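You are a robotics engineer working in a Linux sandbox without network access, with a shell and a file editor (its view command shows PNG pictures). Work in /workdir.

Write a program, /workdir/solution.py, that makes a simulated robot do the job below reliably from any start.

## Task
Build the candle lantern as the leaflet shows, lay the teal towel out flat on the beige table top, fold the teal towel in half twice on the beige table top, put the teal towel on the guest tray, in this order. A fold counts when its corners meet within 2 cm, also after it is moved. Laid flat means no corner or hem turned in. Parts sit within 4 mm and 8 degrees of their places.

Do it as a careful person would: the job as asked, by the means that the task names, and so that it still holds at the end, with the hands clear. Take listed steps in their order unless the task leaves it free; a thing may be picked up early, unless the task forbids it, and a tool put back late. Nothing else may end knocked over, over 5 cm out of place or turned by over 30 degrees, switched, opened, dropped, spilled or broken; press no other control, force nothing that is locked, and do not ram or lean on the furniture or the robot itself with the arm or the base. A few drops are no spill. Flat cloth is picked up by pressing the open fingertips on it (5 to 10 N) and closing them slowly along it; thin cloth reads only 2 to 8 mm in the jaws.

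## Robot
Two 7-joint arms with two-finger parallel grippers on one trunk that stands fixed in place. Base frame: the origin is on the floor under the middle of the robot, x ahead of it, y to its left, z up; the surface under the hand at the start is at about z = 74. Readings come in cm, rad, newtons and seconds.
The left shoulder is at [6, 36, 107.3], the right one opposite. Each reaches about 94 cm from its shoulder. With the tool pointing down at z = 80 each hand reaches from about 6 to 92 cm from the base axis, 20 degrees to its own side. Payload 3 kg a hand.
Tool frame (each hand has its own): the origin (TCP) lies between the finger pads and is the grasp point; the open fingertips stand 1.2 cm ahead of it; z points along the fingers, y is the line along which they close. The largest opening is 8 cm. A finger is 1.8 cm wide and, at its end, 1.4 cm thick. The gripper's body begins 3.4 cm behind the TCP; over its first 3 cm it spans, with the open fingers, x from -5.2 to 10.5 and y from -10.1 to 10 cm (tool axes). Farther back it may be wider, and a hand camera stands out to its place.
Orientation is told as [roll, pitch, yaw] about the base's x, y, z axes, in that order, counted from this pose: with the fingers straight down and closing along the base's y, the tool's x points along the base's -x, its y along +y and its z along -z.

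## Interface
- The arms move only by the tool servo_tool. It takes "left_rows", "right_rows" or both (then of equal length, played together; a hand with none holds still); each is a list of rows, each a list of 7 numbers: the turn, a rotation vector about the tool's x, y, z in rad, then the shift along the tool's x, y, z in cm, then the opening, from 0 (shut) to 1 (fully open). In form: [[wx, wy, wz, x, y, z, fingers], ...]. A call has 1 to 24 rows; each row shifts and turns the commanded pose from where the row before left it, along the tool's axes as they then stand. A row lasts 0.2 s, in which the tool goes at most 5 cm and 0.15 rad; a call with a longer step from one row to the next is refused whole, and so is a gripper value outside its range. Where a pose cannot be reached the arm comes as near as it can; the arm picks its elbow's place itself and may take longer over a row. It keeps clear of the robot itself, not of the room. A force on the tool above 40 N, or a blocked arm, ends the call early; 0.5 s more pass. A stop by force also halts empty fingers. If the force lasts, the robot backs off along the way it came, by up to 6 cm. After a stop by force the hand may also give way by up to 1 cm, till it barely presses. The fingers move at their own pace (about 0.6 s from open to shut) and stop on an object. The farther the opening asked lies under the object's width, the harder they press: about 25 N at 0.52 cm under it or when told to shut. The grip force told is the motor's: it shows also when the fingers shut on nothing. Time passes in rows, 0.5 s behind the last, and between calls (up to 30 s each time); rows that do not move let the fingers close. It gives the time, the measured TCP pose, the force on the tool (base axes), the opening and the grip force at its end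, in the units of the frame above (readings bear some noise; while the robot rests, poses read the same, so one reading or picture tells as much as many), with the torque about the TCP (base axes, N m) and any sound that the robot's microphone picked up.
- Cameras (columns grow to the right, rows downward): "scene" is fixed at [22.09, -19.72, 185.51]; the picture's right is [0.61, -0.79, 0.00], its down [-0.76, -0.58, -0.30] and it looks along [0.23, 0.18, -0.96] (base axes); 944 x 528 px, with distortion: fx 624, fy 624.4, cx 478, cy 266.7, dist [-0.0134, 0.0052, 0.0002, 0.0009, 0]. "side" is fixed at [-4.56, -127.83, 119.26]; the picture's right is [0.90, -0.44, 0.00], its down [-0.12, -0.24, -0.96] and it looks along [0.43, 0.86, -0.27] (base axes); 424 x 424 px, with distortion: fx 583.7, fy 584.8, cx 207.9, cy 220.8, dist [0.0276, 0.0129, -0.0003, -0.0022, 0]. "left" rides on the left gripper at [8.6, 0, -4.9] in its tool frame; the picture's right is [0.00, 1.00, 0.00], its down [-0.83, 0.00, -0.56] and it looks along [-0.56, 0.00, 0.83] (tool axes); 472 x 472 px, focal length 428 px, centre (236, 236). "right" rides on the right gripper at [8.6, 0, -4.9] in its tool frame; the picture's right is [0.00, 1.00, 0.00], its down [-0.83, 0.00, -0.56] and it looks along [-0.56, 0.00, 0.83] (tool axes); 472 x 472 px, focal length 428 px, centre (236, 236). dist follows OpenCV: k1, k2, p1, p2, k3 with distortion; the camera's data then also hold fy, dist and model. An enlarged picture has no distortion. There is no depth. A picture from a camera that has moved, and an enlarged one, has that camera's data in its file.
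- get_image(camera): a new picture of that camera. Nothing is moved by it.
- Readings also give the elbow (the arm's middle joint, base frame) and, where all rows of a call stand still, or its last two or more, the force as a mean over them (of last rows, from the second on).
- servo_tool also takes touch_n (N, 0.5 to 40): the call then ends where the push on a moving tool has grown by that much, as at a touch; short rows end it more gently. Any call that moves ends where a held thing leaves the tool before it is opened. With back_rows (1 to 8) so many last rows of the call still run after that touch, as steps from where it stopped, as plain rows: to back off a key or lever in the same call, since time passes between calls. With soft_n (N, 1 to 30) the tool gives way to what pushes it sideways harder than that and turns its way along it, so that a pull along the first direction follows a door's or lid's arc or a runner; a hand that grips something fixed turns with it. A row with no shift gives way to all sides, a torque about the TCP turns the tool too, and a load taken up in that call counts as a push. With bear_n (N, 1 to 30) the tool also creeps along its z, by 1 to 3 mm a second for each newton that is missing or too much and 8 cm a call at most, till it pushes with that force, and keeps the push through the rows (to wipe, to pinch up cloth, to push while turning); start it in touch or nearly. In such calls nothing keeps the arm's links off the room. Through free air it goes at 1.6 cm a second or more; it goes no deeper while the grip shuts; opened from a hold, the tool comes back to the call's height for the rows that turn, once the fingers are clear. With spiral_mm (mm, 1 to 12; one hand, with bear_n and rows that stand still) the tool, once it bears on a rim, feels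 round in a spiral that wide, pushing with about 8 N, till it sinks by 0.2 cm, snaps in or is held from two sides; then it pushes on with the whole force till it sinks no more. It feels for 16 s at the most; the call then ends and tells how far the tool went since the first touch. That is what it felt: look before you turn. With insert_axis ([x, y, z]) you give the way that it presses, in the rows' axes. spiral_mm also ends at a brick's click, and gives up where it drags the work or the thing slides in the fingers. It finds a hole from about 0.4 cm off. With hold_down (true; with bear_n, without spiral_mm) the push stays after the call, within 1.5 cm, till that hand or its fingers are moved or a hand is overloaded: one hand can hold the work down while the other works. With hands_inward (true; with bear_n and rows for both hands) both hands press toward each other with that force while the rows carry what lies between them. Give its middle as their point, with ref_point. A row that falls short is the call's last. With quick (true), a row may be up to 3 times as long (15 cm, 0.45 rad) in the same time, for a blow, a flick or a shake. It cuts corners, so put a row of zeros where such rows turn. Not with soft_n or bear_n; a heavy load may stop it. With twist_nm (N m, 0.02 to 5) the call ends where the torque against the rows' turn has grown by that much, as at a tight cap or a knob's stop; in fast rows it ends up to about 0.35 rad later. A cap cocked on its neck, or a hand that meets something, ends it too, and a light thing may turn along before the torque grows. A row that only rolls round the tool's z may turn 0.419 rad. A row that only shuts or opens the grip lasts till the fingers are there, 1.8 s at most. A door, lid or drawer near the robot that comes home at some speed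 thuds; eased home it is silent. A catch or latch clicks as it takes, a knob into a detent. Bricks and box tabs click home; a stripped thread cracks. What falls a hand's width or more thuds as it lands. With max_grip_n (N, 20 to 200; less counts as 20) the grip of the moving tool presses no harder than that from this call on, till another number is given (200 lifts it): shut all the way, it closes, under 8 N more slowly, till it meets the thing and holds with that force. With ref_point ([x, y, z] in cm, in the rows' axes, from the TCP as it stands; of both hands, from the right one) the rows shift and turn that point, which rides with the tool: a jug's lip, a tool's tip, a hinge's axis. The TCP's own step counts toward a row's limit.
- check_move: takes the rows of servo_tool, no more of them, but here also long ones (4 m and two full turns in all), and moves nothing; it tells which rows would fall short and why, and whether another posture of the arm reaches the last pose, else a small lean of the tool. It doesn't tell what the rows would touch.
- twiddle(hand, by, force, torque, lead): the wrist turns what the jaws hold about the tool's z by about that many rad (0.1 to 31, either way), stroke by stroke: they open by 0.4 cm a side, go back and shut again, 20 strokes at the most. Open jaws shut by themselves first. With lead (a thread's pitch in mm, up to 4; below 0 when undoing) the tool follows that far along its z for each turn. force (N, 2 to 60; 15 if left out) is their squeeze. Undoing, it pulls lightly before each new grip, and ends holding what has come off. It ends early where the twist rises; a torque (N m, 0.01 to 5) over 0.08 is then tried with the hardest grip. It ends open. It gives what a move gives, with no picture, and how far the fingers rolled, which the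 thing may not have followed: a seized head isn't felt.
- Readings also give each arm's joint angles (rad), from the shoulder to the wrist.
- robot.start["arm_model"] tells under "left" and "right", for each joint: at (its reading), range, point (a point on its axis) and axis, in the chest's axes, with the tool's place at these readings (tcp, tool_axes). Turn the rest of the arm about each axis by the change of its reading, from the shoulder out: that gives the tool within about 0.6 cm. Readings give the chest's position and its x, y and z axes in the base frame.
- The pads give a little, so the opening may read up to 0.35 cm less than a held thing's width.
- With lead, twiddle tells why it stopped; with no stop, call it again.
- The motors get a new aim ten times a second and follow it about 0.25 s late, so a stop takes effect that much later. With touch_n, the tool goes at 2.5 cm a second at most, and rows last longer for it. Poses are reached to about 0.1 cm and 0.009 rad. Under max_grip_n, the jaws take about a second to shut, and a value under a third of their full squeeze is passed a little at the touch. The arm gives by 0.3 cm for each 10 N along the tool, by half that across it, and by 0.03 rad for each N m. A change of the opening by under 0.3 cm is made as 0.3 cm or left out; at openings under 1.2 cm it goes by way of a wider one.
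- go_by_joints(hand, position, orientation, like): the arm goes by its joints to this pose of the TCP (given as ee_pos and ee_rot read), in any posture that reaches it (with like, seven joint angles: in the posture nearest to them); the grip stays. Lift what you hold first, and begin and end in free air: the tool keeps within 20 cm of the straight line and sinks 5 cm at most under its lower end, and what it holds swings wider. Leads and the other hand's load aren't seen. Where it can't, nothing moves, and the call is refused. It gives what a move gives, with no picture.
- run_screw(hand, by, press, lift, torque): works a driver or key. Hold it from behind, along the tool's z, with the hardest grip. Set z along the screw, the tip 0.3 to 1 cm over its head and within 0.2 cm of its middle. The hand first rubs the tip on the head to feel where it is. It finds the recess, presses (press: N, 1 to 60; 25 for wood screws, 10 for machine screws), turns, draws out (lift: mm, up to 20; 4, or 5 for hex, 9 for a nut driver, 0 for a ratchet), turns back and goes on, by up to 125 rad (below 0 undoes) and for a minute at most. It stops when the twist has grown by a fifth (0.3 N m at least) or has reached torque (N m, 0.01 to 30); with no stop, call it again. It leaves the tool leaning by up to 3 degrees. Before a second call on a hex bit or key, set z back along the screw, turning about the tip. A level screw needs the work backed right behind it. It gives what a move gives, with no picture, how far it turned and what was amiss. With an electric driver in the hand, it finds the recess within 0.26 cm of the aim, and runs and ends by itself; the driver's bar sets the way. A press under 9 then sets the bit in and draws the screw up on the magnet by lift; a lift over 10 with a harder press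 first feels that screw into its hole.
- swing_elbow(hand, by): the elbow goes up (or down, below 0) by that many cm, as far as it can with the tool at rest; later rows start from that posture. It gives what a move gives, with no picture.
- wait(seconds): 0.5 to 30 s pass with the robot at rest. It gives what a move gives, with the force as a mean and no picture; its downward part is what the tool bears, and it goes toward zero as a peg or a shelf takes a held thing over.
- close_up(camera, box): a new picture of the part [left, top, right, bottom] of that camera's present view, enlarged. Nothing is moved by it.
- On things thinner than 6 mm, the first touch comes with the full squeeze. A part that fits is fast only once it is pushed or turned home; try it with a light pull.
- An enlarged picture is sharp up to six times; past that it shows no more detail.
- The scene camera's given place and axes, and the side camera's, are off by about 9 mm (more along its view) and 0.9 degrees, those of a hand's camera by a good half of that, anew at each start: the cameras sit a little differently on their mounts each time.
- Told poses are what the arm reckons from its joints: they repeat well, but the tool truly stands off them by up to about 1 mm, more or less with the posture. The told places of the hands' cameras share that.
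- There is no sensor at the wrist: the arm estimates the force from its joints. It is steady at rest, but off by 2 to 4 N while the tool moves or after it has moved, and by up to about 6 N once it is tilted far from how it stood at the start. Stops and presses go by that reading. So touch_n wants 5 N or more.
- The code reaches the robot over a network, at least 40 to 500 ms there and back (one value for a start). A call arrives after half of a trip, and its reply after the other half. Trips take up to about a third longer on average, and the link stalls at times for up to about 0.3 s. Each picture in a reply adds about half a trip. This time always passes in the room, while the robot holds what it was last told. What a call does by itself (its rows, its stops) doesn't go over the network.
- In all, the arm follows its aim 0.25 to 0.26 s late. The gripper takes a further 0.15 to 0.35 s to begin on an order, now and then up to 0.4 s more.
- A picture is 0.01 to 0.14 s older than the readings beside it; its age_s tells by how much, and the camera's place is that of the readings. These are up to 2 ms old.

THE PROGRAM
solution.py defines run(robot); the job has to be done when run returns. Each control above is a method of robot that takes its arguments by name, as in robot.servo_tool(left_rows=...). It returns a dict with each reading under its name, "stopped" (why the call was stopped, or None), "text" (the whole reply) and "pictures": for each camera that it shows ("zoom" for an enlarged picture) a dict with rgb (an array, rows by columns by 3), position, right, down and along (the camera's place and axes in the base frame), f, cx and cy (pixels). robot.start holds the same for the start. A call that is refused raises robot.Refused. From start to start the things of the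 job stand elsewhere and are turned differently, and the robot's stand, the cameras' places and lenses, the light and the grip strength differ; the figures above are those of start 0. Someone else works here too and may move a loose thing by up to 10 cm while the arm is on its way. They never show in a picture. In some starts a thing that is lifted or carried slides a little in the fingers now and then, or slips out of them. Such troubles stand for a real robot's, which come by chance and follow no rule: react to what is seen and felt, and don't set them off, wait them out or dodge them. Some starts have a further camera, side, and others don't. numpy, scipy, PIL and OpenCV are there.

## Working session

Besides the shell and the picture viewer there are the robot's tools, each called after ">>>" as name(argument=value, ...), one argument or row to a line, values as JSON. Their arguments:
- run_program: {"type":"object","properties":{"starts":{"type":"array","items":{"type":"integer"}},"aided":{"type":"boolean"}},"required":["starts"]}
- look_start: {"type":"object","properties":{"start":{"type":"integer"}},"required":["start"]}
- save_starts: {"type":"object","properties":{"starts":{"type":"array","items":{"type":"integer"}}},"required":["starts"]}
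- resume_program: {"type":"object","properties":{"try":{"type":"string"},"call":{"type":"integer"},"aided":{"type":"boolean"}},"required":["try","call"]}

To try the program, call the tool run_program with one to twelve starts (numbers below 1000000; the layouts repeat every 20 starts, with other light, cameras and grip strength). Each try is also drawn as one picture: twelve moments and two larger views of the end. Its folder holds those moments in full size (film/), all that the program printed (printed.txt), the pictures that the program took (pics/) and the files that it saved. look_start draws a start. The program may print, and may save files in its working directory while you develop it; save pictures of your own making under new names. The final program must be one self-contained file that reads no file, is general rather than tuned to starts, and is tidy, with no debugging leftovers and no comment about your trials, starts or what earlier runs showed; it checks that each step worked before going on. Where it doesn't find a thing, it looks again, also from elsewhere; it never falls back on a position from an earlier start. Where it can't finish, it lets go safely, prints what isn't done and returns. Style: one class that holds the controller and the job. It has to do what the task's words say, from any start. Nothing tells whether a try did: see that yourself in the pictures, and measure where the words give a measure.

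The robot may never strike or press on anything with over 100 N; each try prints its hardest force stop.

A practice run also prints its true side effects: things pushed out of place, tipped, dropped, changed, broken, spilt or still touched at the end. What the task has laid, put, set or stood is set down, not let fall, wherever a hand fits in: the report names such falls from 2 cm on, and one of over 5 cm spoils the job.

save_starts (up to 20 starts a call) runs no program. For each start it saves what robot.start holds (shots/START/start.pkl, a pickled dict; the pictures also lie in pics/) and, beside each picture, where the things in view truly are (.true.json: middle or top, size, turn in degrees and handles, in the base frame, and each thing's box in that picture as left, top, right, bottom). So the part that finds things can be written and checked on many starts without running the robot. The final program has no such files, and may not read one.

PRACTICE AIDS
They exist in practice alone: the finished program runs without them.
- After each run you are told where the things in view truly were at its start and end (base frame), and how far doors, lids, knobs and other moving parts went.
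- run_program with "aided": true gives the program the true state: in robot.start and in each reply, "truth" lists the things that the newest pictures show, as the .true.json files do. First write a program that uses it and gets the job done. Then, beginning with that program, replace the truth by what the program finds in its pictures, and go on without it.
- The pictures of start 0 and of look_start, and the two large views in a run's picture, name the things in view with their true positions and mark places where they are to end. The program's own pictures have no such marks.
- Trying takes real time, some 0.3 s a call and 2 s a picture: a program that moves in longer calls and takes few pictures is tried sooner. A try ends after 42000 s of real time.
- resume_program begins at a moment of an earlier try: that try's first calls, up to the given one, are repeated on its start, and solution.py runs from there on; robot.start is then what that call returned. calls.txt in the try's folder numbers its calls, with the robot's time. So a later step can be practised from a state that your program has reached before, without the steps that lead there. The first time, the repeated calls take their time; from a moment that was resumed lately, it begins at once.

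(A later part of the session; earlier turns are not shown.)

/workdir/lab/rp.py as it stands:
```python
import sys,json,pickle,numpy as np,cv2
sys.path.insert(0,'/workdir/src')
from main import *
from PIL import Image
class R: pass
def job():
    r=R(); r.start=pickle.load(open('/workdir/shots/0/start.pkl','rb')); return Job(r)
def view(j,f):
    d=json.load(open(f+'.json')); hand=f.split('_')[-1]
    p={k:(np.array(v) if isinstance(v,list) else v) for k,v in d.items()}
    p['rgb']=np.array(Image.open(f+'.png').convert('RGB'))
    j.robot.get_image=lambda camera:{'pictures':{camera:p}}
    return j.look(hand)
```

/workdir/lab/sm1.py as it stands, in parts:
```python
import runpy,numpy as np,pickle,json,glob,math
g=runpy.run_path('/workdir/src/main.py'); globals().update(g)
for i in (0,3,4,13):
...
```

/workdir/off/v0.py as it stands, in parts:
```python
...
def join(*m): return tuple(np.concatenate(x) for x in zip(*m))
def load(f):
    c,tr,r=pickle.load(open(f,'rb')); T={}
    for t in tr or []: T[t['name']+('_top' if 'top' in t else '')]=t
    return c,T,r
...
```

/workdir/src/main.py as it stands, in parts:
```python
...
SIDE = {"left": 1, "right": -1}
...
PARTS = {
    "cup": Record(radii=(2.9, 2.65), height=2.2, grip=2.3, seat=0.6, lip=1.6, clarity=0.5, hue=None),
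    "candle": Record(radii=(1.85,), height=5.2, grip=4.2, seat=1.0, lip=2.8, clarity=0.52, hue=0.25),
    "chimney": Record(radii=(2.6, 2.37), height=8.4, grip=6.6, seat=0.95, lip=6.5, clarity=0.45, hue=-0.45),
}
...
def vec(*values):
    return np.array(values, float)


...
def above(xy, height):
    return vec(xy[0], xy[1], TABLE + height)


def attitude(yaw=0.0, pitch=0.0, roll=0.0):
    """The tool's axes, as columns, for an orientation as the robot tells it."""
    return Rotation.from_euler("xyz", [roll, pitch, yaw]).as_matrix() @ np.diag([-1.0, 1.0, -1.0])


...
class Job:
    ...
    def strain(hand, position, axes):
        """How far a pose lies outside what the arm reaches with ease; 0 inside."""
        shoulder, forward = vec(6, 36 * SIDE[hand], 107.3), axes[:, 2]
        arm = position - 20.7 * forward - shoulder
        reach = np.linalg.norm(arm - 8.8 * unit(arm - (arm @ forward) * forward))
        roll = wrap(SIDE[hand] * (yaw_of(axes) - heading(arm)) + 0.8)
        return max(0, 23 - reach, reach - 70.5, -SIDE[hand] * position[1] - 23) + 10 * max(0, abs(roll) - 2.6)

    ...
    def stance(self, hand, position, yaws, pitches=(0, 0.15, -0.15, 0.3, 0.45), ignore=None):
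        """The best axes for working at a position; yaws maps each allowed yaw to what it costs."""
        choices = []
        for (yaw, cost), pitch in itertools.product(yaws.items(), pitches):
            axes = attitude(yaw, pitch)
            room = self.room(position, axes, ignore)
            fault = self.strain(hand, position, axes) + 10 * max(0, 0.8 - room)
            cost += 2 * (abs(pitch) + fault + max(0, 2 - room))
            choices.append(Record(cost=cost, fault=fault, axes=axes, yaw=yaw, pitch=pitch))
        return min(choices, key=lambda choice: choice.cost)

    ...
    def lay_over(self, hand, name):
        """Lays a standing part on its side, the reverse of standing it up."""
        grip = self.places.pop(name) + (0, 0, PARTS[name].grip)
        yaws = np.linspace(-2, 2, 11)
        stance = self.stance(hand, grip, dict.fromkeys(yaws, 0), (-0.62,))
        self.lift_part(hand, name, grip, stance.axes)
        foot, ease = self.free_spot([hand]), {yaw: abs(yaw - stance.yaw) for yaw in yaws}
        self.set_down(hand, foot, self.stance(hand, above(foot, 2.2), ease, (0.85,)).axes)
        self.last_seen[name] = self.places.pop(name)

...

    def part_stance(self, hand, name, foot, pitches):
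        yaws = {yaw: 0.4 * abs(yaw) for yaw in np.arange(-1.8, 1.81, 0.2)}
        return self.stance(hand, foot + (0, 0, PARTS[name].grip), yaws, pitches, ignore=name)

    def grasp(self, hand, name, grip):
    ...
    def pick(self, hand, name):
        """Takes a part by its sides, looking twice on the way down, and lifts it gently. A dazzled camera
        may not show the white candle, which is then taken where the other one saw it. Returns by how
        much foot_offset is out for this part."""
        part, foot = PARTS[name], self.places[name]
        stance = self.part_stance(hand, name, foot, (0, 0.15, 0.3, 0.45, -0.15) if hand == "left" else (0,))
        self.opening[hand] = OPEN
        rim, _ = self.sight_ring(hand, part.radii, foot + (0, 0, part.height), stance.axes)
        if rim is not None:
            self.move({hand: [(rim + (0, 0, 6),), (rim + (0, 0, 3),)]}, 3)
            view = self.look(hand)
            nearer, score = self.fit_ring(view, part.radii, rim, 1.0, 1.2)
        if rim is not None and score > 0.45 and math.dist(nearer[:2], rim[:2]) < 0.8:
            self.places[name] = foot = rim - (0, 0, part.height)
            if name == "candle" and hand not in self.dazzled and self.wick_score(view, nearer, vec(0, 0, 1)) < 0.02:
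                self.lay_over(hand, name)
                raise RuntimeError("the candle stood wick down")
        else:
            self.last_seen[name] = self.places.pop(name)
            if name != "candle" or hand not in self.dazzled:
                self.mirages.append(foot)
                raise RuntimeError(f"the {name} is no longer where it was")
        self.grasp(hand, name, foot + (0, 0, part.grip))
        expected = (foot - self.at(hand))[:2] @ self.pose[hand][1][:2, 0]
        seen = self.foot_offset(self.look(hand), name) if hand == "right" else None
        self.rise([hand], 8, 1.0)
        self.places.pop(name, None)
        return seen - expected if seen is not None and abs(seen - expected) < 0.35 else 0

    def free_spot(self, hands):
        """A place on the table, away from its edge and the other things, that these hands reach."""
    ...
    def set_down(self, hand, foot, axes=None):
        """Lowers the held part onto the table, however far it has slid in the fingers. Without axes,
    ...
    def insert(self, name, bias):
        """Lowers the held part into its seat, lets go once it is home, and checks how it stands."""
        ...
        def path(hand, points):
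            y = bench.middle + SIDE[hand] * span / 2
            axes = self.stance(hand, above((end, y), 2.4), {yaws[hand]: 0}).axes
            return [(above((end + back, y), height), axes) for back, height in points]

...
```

```bash
cd /workdir; python3 - <<'E'
s=open('src/main.py').read()
old='''        stance = self.stance(hand, grip, dict.fromkeys(yaws, 0), (-0.62,))
'''
new='''        stance = self.stance(hand, grip, {yaw: abs(yaw + SIDE[hand]) for yaw in yaws}, (-0.62,))
'''
assert old in s; s=s.replace(old,new)
old='''    def part_stance(self, hand, name, foot, pitches):
        yaws = {yaw: 0.4 * abs(yaw) for yaw in np.arange(-1.8, 1.81, 0.2)}
        return self.stance(hand, foot + (0, 0, PARTS[name].grip), yaws, pitches, ignore=name)
'''
new='''    def part_stance(self, hand, name, foot, pitches=None):
        """The best way to hold a standing part. The right hand, which seats the parts, holds them upright."""
        pitches = pitches or ((0, 0.15, 0.3, 0.45, -0.15) if hand == "left" else (0,))
        yaws = {yaw: 0.4 * abs(yaw) for yaw in np.arange(-1.8, 1.81, 0.2)}
        return self.stance(hand, foot + (0, 0, PARTS[name].grip), yaws, pitches, ignore=name)

    def make_room(self, hand, name):
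        """Moves the taller parts away that leave a hand no room to take this one."""
        foot = self.places[name]
        for other in sorted(self.places, key=lambda other: -PARTS[other].height):
            if (PARTS[other].height > PARTS[name].height and math.dist(foot, self.places[other]) < 13
                    and self.part_stance(hand, name, foot).room < 0.3):
                self.pick(hand, other)
                self.set_down(hand, self.free_spot([hand]))
'''
assert old in s; s=s.replace(old,new)
old='''        part, foot = PARTS[name], self.places[name]
        stance = self.part_stance(hand, name, foot, (0, 0.15, 0.3, 0.45, -0.15) if hand == "left" else (0,))
'''
new='''        self.make_room(hand, name)
        part, foot = PARTS[name], self.places[name]
        stance = self.part_stance(hand, name, foot)
'''
assert old in s; s=s.replace(old,new)
old="choices.append(Record(cost=cost, fault=fault, axes=axes, yaw=yaw, pitch=pitch))"
assert old in s; s=s.replace(old,"choices.append(Record(cost=cost, fault=fault, room=room, axes=axes, yaw=yaw, pitch=pitch))")
open('src/main.py','w').write(s)
E
cat > lab/rm.py <<'E'
import sys,glob; sys.path.insert(0,'/workdir/lab')
from rp import *
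N={'cup':'brass candle cup','candle':'votive candle','chimney':'amber glass chimney'}
def setup(i):
    T={t['name']+('_top' if 'top' in t else ''):t for f in glob.glob(f'/workdir/shots/{i}/pics/*.true.json') for t in json.load(open(f))['things']}
    j=job(); cx,cy=T['beige table top_top']['top'][:2]; j.near,j.wall=cx-35,cy+65
    j.tray=Record(middle=vec(cx-13,cy-34.5),axis=vec(1,0)); j.pocket=above((cx+.5,cy-34.5),1.55)
    a=math.radians(T['leaflet']['yaw']+90); b=vec(math.cos(a),math.sin(a)); j.leaflet=Record(foot=vec(*T['leaflet']['centre'][:2])-9.65*b,back=b)
    j.places={n:above(T[N[n]]['centre'],0) for n in N}; return j
if __name__=='__main__':
  for i in range(20):
    j=setup(i); o=[]
    for n in N:
        h="left" if j.strain("right", j.places[n] + (3, 3, 20), attitude()) > 0 else "right"
        s=j.part_stance(h,n,j.places[n]); del j.places[n]; o.append('%s %s room %.1f fault %.1f near %.0f'%(n,h[0],s.room,s.fault,0))
    print(i,' | '.join(x[:-7] for x in o))
E
python3 lab/rm.py
```

```text
0 cup l room 3.8 fault 0.0 | candle r room 8.1 fault 0.0 | chimney l room 10.5 fault 0.0
1 cup l room 4.7 fault 0.0 | candle l room 6.6 fault 0.0 | chimney l room 3.3 fault 0.0
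2 cup l room 4.2 fault 0.0 | candle l room 2.1 fault 0.0 | chimney l room 10.5 fault 0.0
3 cup l room 3.3 fault 0.0 | candle l room 4.0 fault 0.0 | chimney l room 10.5 fault 0.0
4 cup l room 2.3 fault 0.0 | candle l room 3.9 fault 0.0 | chimney l room 10.5 fault 0.0
5 cup l room 2.4 fault 0.0 | candle l room 2.2 fault 0.0 | chimney l room 10.5 fault 0.0
6 cup l room 3.0 fault 0.0 | candle l room 3.5 fault 0.0 | chimney l room 10.5 fault 0.0
7 cup l room 6.2 fault 0.0 | candle l room 1.4 fault 0.0 | chimney l room 10.5 fault 0.0
8 cup r room 6.2 fault 0.0 | candle l room 4.0 fault 0.0 | chimney l room 4.0 fault 0.0
9 cup l room 2.5 fault 0.0 | candle l room 3.3 fault 0.0 | chimney l room 2.0 fault 0.0
10 cup l room 2.8 fault 0.0 | candle r room 8.1 fault 0.0 | chimney l room 9.5 fault 0.0
11 cup l room 4.9 fault 0.0 | candle l room 8.1 fault 0.0 | chimney l room 2.8 fault 0.0
12 cup l room 3.6 fault 0.0 | candle l room 2.4 fault 0.0 | chimney l room 10.5 fault 0.0
13 cup l room 4.4 fault 0.0 | candle l room 2.0 fault 0.0 | chimney l room 2.1 fault 0.0Traceback (most recent call last):
  File "/workdir/lab/rm.py", line 12, in <module>
    j=setup(i); o=[]
  File "/workdir/lab/rm.py", line 8, in setup
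    a=math.radians(T['leaflet']['yaw']+90); b=vec(math.cos(a),math.sin(a)); j.leaflet=Record(foot=vec(*T['leaflet']['centre'][:2])-9.65*b,back=b)
                   ~^^^^^^^^^^^
KeyError: 'leaflet'
```

```bash
cd /workdir && ls && wc -l src/main.py && awk 'length>120' src/main.py | wc -l && cat tools/build.sh && cat dev/c2.py
```

```text
__pycache__
dev
lab
off
pics
runs
shots
solution.py
src
start0
tools
v
1494 src/main.py
0
cd /workdir; cat src/main.py dev/spy.py "$@" > solution.py
_CAP=1200
for _n in('fallen_spots',): _wrap(_n)
_wrap('wick_score')
_wrap('fit_fallen',lambda j,s,v,n,*a:_tp(s,n)); _wrap('stand_up',lambda j,s,n,*a:_tp(s,n),True); _wrap('lay_over',lambda j,s,h,n:_tp(s,n),True); _wrap('grasp',lambda j,s,h,n,*a:_tp(s,n)+str(j.state[h+'_ee_rot']),True)
_S=Record(first=set(_TOPPLE))
_pk=Job.pick
def _pick(j,hand,name):
    if name in _S.first and hand=='right':
        _S.first.discard(name); j.lay_over(hand,name); raise RuntimeError('laid over on purpose')
    return _pk(j,hand,name)
Job.pick=_pick
def _job(j):
    try: j.build_lantern(); print('FINISHED')
    except RuntimeError as t: print('FAILED',t)
    j.let_go(); j.find_tray(); t=j.look_at_towel(); print('TOWEL',_f(t))
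```

```bash
cd /workdir && sed -n 1,420p src/main.py
```

```text
"""Builds the candle lantern, lays the teal towel flat, folds it twice and puts it on the guest tray.

Lengths are in cm and angles in rad, in the robot's base frame. Things are found with the two hand
cameras. A step that goes wrong raises RuntimeError; the job then looks again and repeats the step.
"""
import itertools
import math
from types import SimpleNamespace as Record

import cv2
import numpy as np
from scipy import ndimage
from scipy.optimize import least_squares
from scipy.spatial.transform import Rotation

HANDS = ("left", "right")
SIDE = {"left": 1, "right": -1}
OTHER = {"left": "right", "right": "left"}
OPEN = 8.0
TABLE = 74.0
PATIENCE = 2400                                 # seconds after which the towel is not spread anew
CELL = 0.2                                      # grid of the maps of the table
GRID_X, GRID_Y = np.arange(14, 104, CELL), np.arange(-76, 76, CELL)

# In the leaflet's order. Heights count from the part's foot, but seat and lip (the highest thing
# that the foot must pass on its way in) count from the table. clarity is the least score of its rim;
# hue is how much bluer than the wood a part looks that may fall over.
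PARTS = {
    "cup": Record(radii=(2.9, 2.65), height=2.2, grip=2.3, seat=0.6, lip=1.6, clarity=0.5, hue=None),
    "candle": Record(radii=(1.85,), height=5.2, grip=4.2, seat=1.0, lip=2.8, clarity=0.52, hue=0.25),
    "chimney": Record(radii=(2.6, 2.37), height=8.4, grip=6.6, seat=0.95, lip=6.5, clarity=0.45, hue=-0.45),
}
POCKET = Record(radii=(2.975,), height=1.55)
TRAY = Record(length=35.0, width=22.0, height=2.2, floor=0.6, pocket=13.5, bay=-3.5, bay_size=(26.5, 20.6))
LEAFLET = Record(width=42.0, height=26.5, depth=19.3, lean=0.49)
TOWEL = Record(length=44.6, width=29.5, thick=0.55)
WOOD = (0.2, -0.35)                             # the wood's red and blue over its green, as logarithms
WHITE = math.log(258)                           # a colour above this is overexposed


def vec(*values):
    return np.array(values, float)


def unit(v):
    return v / (np.linalg.norm(v) + 1e-9)


def across(v):
    return vec(-v[1], v[0])


def heading(v):
    return math.atan2(v[1], v[0])


def wrap(angle):
    return (angle + math.pi) % (2 * math.pi) - math.pi


def above(xy, height):
    return vec(xy[0], xy[1], TABLE + height)


def attitude(yaw=0.0, pitch=0.0, roll=0.0):
    """The tool's axes, as columns, for an orientation as the robot tells it."""
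    return Rotation.from_euler("xyz", [roll, pitch, yaw]).as_matrix() @ np.diag([-1.0, 1.0, -1.0])


def tilted(axes, way, angle):
    """The axes turned so that the wrist leans by that angle toward a level direction."""
    return Rotation.from_rotvec(angle * vec(*across(way), 0)).as_matrix() @ axes


def on_tips(point, axes, opening=None):
    """The pose that has the middle of the fingertips at a point."""
    return point - 1.2 * axes[:, 2], axes, opening


def yaw_of(axes):
    return wrap(heading(axes[:, 1]) - math.pi / 2)


def lattice(*ranges):
    return np.stack(np.meshgrid(*ranges, indexing="ij"), -1).reshape(-1, len(ranges))


def largest(mask):
    labels, count = ndimage.label(mask)
    return labels == 1 + np.argmax(np.bincount(labels.ravel())[1:]) if count else mask


def cells(mask):
    return np.argwhere(mask) * CELL + (GRID_X[0], GRID_Y[0])


def is_teal(red, blue):
    return (red + blue / 2 < -0.15) & (red < -0.2)


def rectangle(points):
    """The smallest rectangle round the points: its middle, length, width and long axis."""
    middle, (length, width), angle = cv2.minAreaRect(points.astype(np.float32))
    axis = vec(math.cos(math.radians(angle)), math.sin(math.radians(angle)))
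    if length < width:
        length, width, axis = width, length, across(axis)
    return Record(middle=vec(*middle), length=length + CELL, width=width + CELL, axis=axis)


# Points on the open fingers, and on the gripper's body, camera and wrist, in tool axes.
FINGERS = lattice([-0.9, 0.9], [-5.4, 5.4], [1.2, -1])
HULL = np.vstack([
    lattice(np.linspace(-5.2, 4, 5), np.linspace(-10.2, 10.2, 9), [-3.4, -7, -11]),
    lattice(np.linspace(6, 11, 3), [-3.5, 0, 3.5], [-3.4, -7, -11]),
    lattice([-7, 0, 7], [-7, 0, 7], [-16, -22, -28]),
])


class Job:
    def __init__(self, robot):
        self.robot = robot
        self.state = {}
        self.pose = {}
        self.opening = dict.fromkeys(HANDS, OPEN)
        self.mount = {hand: np.zeros(6) for hand in HANDS}    # how far each camera sits off its told place
        self.wood = {}                                        # the table's colour in each camera
        self.dazzled = set()                                  # the hands whose cameras overexpose the table
        self.places = {}                                      # where the foot of each lantern part is
        self.last_seen = {}
        self.mirages = []                                     # places where a part seemed to be but was not
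        self.held = dict.fromkeys(HANDS)
        self.clutter = None                                   # points of the table that are taken otherwise
        self.tray = self.pocket = self.leaflet = None
        self.near = self.wall = None                          # the table's near and left edges
        self.note(robot.start)

    # ------------------------------------------------------------------ moving

    def note(self, reply):
        self.state.update(reply)
        for hand in HANDS:
            roll, pitch, yaw = self.state[hand + "_ee_rot"]
            self.pose[hand] = (vec(*self.state[hand + "_ee_pos"]), attitude(yaw, pitch, roll))

    def at(self, hand):
        return self.pose[hand][0]

    def gap(self, hand):
        return self.state[hand + "_finger_gap"]

    def play(self, steps, **options):
        """Plays each hand's list of (position, axes, opening), a row each; returns why it stopped."""
        count = len(next(iter(steps.values())))
        before = dict(self.pose)
        for first in range(0, count, 24):
            rows = {}
            for hand, poses in steps.items():
                rows[hand + "_rows"] = []
                for position, axes, opening in poses[first:first + 24]:
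                    old_position, old_axes = before[hand]
                    turn = Rotation.from_matrix(old_axes.T @ axes).as_rotvec()
                    shift = old_axes.T @ (position - old_position)
                    rows[hand + "_rows"].append([*turn.tolist(), *shift.tolist(), float(opening / OPEN)])
                    before[hand], self.opening[hand] = (position, axes), opening
            reply = self.robot.servo_tool(**rows, **options)
            self.note(reply)
            if reply["stopped"]:
                return reply["stopped"]
        return None

    def move(self, paths, speed=4.6, **options):
        """Takes each hand through its waypoints (position, axes, opening); what is left out stays.

        speed is in cm a row. With touch_n it returns whether the hand touched something.
        """
        if "left" in paths and self.wall and self.state["left_elbow"][1] > max(39, self.wall - 15):
            self.raise_elbow()
        keys = [{hand: (*self.pose[hand], self.opening[hand]) for hand in paths}]
        for index in range(max(map(len, paths.values()))):
            key = {}
            for hand, path in paths.items():
                given = path[index] if index < len(path) else ()
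                key[hand] = tuple(old if new is None else new
                                  for old, new in itertools.zip_longest(keys[-1][hand], given))
            keys.append(key)
        spans = [max(max(np.linalg.norm(b[hand][0] - a[hand][0]) / speed,
                         Rotation.from_matrix(a[hand][1].T @ b[hand][1]).magnitude() / 0.14, 1e-3)
                     for hand in paths) for a, b in zip(keys, keys[1:])]
        marks = np.r_[0, np.cumsum(spans)]
        weights = np.ones(math.ceil(marks[-1] + 1))
        weights[[0, -1]] = 0.5
        steps = {hand: [] for hand in paths}
        for mark in np.cumsum(weights) / weights.sum() * marks[-1]:
            index = int(np.clip(np.searchsorted(marks, mark) - 1, 0, len(spans) - 1))
            share = (mark - marks[index]) / spans[index]
            for hand in paths:
                (start, axes, _), (end, end_axes, opening) = keys[index][hand], keys[index + 1][hand]
                turn = Rotation.from_rotvec(Rotation.from_matrix(axes.T @ end_axes).as_rotvec() * share)
                steps[hand].append((start + (end - start) * share, axes @ turn.as_matrix(), opening))
        stopped = self.play(steps, **options)
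        if stopped and "as was asked" not in stopped:
            raise RuntimeError(stopped)
        return bool(stopped)

    def raise_elbow(self):
        """Brings the left elbow back over its shoulder, away from the wall."""
        try:
            self.note(self.robot.swing_elbow(hand="left", by=15))
        except self.robot.Refused:
            pass

    def over(self, hand, z):
        """The point over a hand at least so high; farther from the shoulder where the arm cannot fold so tightly."""
        position, axes = self.pose[hand]
        arm, by = (position - 20.7 * axes[:, 2])[:2] - (6, 36 * SIDE[hand]), max(0, z - position[2])
        return position + (*(unit(arm) * np.clip(2 * (32.5 - np.linalg.norm(arm)), 0, by)), by)

    def rise(self, hands, by, speed=3.0):
        self.move({hand: [(self.over(hand, self.at(hand)[2] + by),)] for hand in hands}, speed)

    def travel(self, goals, height=20.0):
        """Takes each hand to its (position, axes, opening), going up before it goes across."""
        self.move({hand: [(self.over(hand, min(TABLE + height, goal[0][2])),), goal] for hand, goal in goals.items()})

    def fingers(self, hands, openings, **options):
        return self.play({hand: [(*self.pose[hand], opening) for opening in openings] for hand in hands}, **options)

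    def park(self, hand):
        """Lifts a hand out of the way and gives its arm a plain posture, the elbow over the shoulder."""
        home = vec(58, min(self.wall - 15 if self.wall else 36, 42) if hand == "left" else -38, TABLE + 44)
        if hand == "left" and self.at(hand)[0] < 46:
            self.travel({hand: (vec(54, self.at(hand)[1] + 4, max(self.at(hand)[2], TABLE + 18)),)}, 13)
        if np.linalg.norm(self.at(hand) - home) > 2:
            self.travel({hand: (home, attitude(), OPEN)})
        if abs(self.state[hand + "_joint angles"][2]) > 0.3:
            swing = -SIDE[hand] * heading(home[:2] - (6, 36 * SIDE[hand]))
            try:
                self.note(self.robot.go_by_joints(hand=hand, position=home.tolist(), orientation=[0, 0, 0],
                                                  like=[swing, -0.1, 0, 2.1, 0, 1.1, swing]))
            except self.robot.Refused:
                pass

    @staticmethod
    def strain(hand, position, axes):
        """How far a pose lies outside what the arm reaches with ease; 0 inside."""
        shoulder, forward = vec(6, 36 * SIDE[hand], 107.3), axes[:, 2]
        arm = position - 20.7 * forward - shoulder
        reach = np.linalg.norm(arm - 8.8 * unit(arm - (arm @ forward) * forward))
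        roll = wrap(SIDE[hand] * (yaw_of(axes) - heading(arm)) + 0.8)
        return max(0, 23 - reach, reach - 70.5, -SIDE[hand] * position[1] - 23) + 10 * max(0, abs(roll) - 2.6)

    def room(self, position, axes, ignore=None):
        """The least distance between the open gripper at a pose and the things round it."""
        points = position + np.vstack([FINGERS, HULL]) @ axes.T
        xy, height = points[:, :2], points[:, 2] - TABLE
        gaps = [height[len(FINGERS):] + 0.5, self.wall - points[:, 1],
                np.maximum(np.linalg.norm(xy - self.pocket[:2], axis=1) - 4, height - 10)]
        for name, foot in self.places.items():
            if name != ignore:
                gaps.append(np.maximum(np.linalg.norm(xy - foot[:2], axis=1) - PARTS[name].radii[0] - 0.7,
                                       points[:, 2] - foot[2] - PARTS[name].height + 0.7))
        along, side = np.abs((xy - self.tray.middle) @ np.c_[self.tray.axis, across(self.tray.axis)]).T
        gaps.append(np.max([along - TRAY.length / 2, side - TRAY.width / 2, height - TRAY.height + 0.7], 0))
        depth, side = ((xy - self.leaflet.foot) @ np.c_[self.leaflet.back, across(self.leaflet.back)]).T
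        gaps.append(np.max([np.abs(side) - LEAFLET.width / 2, depth - LEAFLET.depth, height - LEAFLET.height,
                            height * math.sin(LEAFLET.lean) - depth * math.cos(LEAFLET.lean)], 0))
        return min(map(np.min, gaps))

    def stance(self, hand, position, yaws, pitches=(0, 0.15, -0.15, 0.3, 0.45), ignore=None):
        """The best axes for working at a position; yaws maps each allowed yaw to what it costs."""
        choices = []
        for (yaw, cost), pitch in itertools.product(yaws.items(), pitches):
            axes = attitude(yaw, pitch)
            room = self.room(position, axes, ignore)
            fault = self.strain(hand, position, axes) + 10 * max(0, 0.8 - room)
            cost += 2 * (abs(pitch) + fault + max(0, 2 - room))
            choices.append(Record(cost=cost, fault=fault, room=room, axes=axes, yaw=yaw, pitch=pitch))
        return min(choices, key=lambda choice: choice.cost)

    @staticmethod
    def viewpoint(target, height, pitch, yaw=0.0):
        """The open hand's pose from which its camera, so high over a point, has that point in the middle."""
        axes = attitude(yaw, pitch)
        sight = axes @ (-0.561, 0, 0.828)
        return target + sight * height / sight[2] - axes @ (8.6, 0, -4.9), axes, OPEN

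    def overlook(self, hand, spot, height, pitch):
        """A viewpoint over a spot on the table; a lower and more slanting one where the arm needs it."""
        poses = [self.viewpoint(above(spot, 0), height - 20 * less, pitch - less) for less in np.arange(0, 0.55, 0.1)]
        for position, _, _ in poses:
            position[1] = SIDE[hand] * max(SIDE[hand] * position[1], -14)
        return min(poses, key=lambda pose: self.strain(hand, pose[0] + (2, 0, 1), pose[1]))

    # ------------------------------------------------------------------ seeing

    def look(self, hand):
        """A picture with its colour gradients, its colours relative to the wood, and where no finger is."""
        picture = self.robot.get_image(camera=hand)["pictures"][hand]
        rgb = picture["rgb"].astype(np.float32)
        red, green, blue = cv2.split(np.log(cv2.GaussianBlur(rgb, (0, 0), 0.9) + 8))
        tint = np.dstack([red - green, blue - green, green])
        if hand not in self.wood:
            wood = (tint[..., 0] > 0.05) & (tint[..., 1] < -0.2) & (green >= np.median(green))
            if np.mean(green > WHITE) > 0.15 or wood.mean() < 0.01:
                self.dazzled.add(hand)
            self.wood[hand] = (*WOOD, WHITE) if hand in self.dazzled else np.median(tint[wood], 0)
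        tint -= self.wood[hand]
        if hand in self.dazzled:
            tint[red > WHITE, 0] = 0
        smooth = np.log(cv2.GaussianBlur(rgb, (0, 0), 1.2) + 20)
        free = np.ones(green.shape, np.float32)
        slot = int(max(0, 18 * self.gap(hand) - 25))
        free[355:, :236 - slot] = free[355:, 236 + slot:] = 0
        return Record(hand=hand, picture=picture, tint=tint, free=free,
                      slopes=[cv2.Sobel(smooth, -1, dx, 1 - dx, scale=0.125) for dx in (1, 0)])

    def in_camera(self, view, points, mount=None):
        """Points of the base frame in the camera's own axes."""
        mount = self.mount[view.hand] if mount is None else mount
        axes = np.array([view.picture[name] for name in ("right", "down", "along")], float)
        origin = view.picture["position"] + mount[:3] @ axes
        return (points - origin) @ (Rotation.from_rotvec(mount[3:]).as_matrix() @ axes).T

    def pixels(self, view, points):
        local = self.in_camera(view, points)
        centre = view.picture["cx"], view.picture["cy"]
        return (view.picture["f"] * local[..., :2] / np.maximum(local[..., 2:], 1) + centre).astype(np.float32)

    def chart(self, view, height):
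        """A view as a map of the level plane at that height: three layers of colour, and where it saw."""
        pixels = self.pixels(view, lattice(GRID_X, GRID_Y, [TABLE + height])).reshape(len(GRID_X), -1, 2)
        seen = cv2.remap(view.free, pixels, None, cv2.INTER_LINEAR) > 0.99
        return *cv2.split(cv2.remap(view.tint, pixels, None, cv2.INTER_LINEAR)), seen

    def edge_scores(self, view, centres, points, tangents):
        """How clearly the view shows an outline, given by points and their tangents, at each centre; 0 to 1."""
        scores = []
        for batch in np.array_split(centres, 1 + len(centres) // 5000):
            pixels = self.pixels(view, batch[:, None] + points)
            way = self.pixels(view, batch[:, None] + points + 0.02 * tangents) - pixels
            way /= np.linalg.norm(way, axis=-1, keepdims=True) + 1e-9
            slope_u, slope_v = (cv2.remap(slope, pixels, None, cv2.INTER_LINEAR) for slope in view.slopes)
            edge = np.maximum(0, np.linalg.norm(slope_u * way[..., 1:] - slope_v * way[..., :1], axis=-1)
                              - np.linalg.norm(slope_u * way[..., :1] + slope_v * way[..., 1:], axis=-1))
            scores.append((edge / (edge + 0.025)).mean(1))
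        return np.concatenate(scores)

    def ring_scores(self, view, radii, centres, angles):
        """The edge scores of level circles of these radii round each centre."""
        ring = np.vstack([radius * np.c_[np.cos(angles), np.sin(angles), 0 * angles] for radius in radii])
        return self.edge_scores(view, centres, ring, np.cross((0, 0, 1), ring))

    def fallen_scores(self, view, part, centres, angle):
        """The edge scores of a part that lies on its side at each centre, its axis at that angle."""
        axis, arc = vec(math.cos(angle), math.sin(angle), 0), np.linspace(0.3, math.pi - 0.3, 10)
        side = part.radii[0] * unit(np.cross(axis, centres.mean(0) - view.picture["position"]))
        rim = np.outer(np.cos(arc), side) + np.outer(np.sin(arc), np.cross(axis, side))
        flank = np.outer(np.linspace(-0.45, 0.45, 10) * part.height, axis)
        points = np.vstack([rim + part.height / 2 * axis, rim - part.height / 2 * axis, flank + side, flank - side])
        return self.edge_scores(view, centres, points, np.vstack([np.cross(axis, rim)] * 2 + [axis] * 20))

    def fit_ring(self, view, radii, guess, span, depth=0.0, angles=np.linspace(0, 2 * math.pi, 48, endpoint=False)):
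        """The centre of the best ring within span of a guess (and depth along the sight), and its score."""
        step = 0.1
        for _ in range(3):
            ways = np.array([(1, 0, 0), (0, 1, 0), 3 * unit(guess - view.picture["position"])])
            counts = [round(size / step) for size in (span, span, depth / 3)]
            centres = guess + step * lattice(*(np.arange(-count, count + 1) for count in counts)) @ ways
            scores = self.ring_scores(view, radii, centres, angles)
            guess, span, depth, step = centres[scores.argmax()], step, min(depth, 3 * step), step / 3
        return guess, scores.max()

    def calibrate(self, hand, radii, centre, views):
        """Finds how the camera sits on its mount from views of one ring at a known height."""
        sightings = []
        for view in views:
            seen, score = self.fit_ring(view, radii, centre, 2.2, 3.0)
            if score > 0.4:
                sightings.append((view, self.in_camera(view, seen)))

        def misfit(unknowns):
            parts = [unknowns[:3] / (0.4, 0.4, 0.8), unknowns[3:6] / 0.006]
            for view, seen in sightings:
                local = self.in_camera(view, vec(*unknowns[6:], centre[2]), unknowns[:6])
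                parts.append((local[:2] - seen[:2] * local[2] / seen[2]) / (0.01 + 0.001 * seen[2]))
                parts.append([(local[2] - seen[2]) / (0.05 + 0.0006 * seen[2] ** 2)])
            return np.concatenate(parts)

        if len(sightings) < 3:
            return False
        fit = least_squares(misfit, np.r_[np.zeros(6), centre[:2]], x_scale=[1, 1, 1, 0.02, 0.02, 0.02, 1, 1])
        if np.abs(fit.fun).max() > 5:
            return False
        self.mount[hand] = fit.x[:6]
        return True

    def views_from(self, hand, poses):
        for pose in poses:
            self.travel({hand: pose})
            yield self.look(hand)

    def look_down(self, hand, target, height):
        """A close view of a point, from straight above if the arm can manage that."""
        poses = [self.viewpoint(target, height, pitch, -SIDE[hand] * yaw)
                 for pitch in (0.58, 0.3) for yaw in (0, 0.8, 1.6)]
        self.travel({hand: min(poses, key=lambda pose: self.strain(hand, *pose[:2])
                               + max(0, 3 - self.room(*pose[:2])))})
        return self.look(hand)

    def find_tray(self):
        """Finds the dark tray and the pocket at its far end; returns the view that showed them."""
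        spots = [(55, -40), (50, -50), (62, -30), (48, -25), (66, -48)]
        if self.tray:
            spots.insert(0, self.tray.middle)
        for view in self.views_from("right", [self.overlook("right", spot, 55, 0.3) for spot in spots]):
            red, blue, light, seen = self.chart(view, TRAY.height)
            dark = ndimage.binary_closing(seen & (red + blue > 0.13) & (red > 0) & (light < -0.35), iterations=2)
            dark = largest(ndimage.binary_opening(ndimage.binary_fill_holes(dark), iterations=3))
            if not dark.any():
                continue
```

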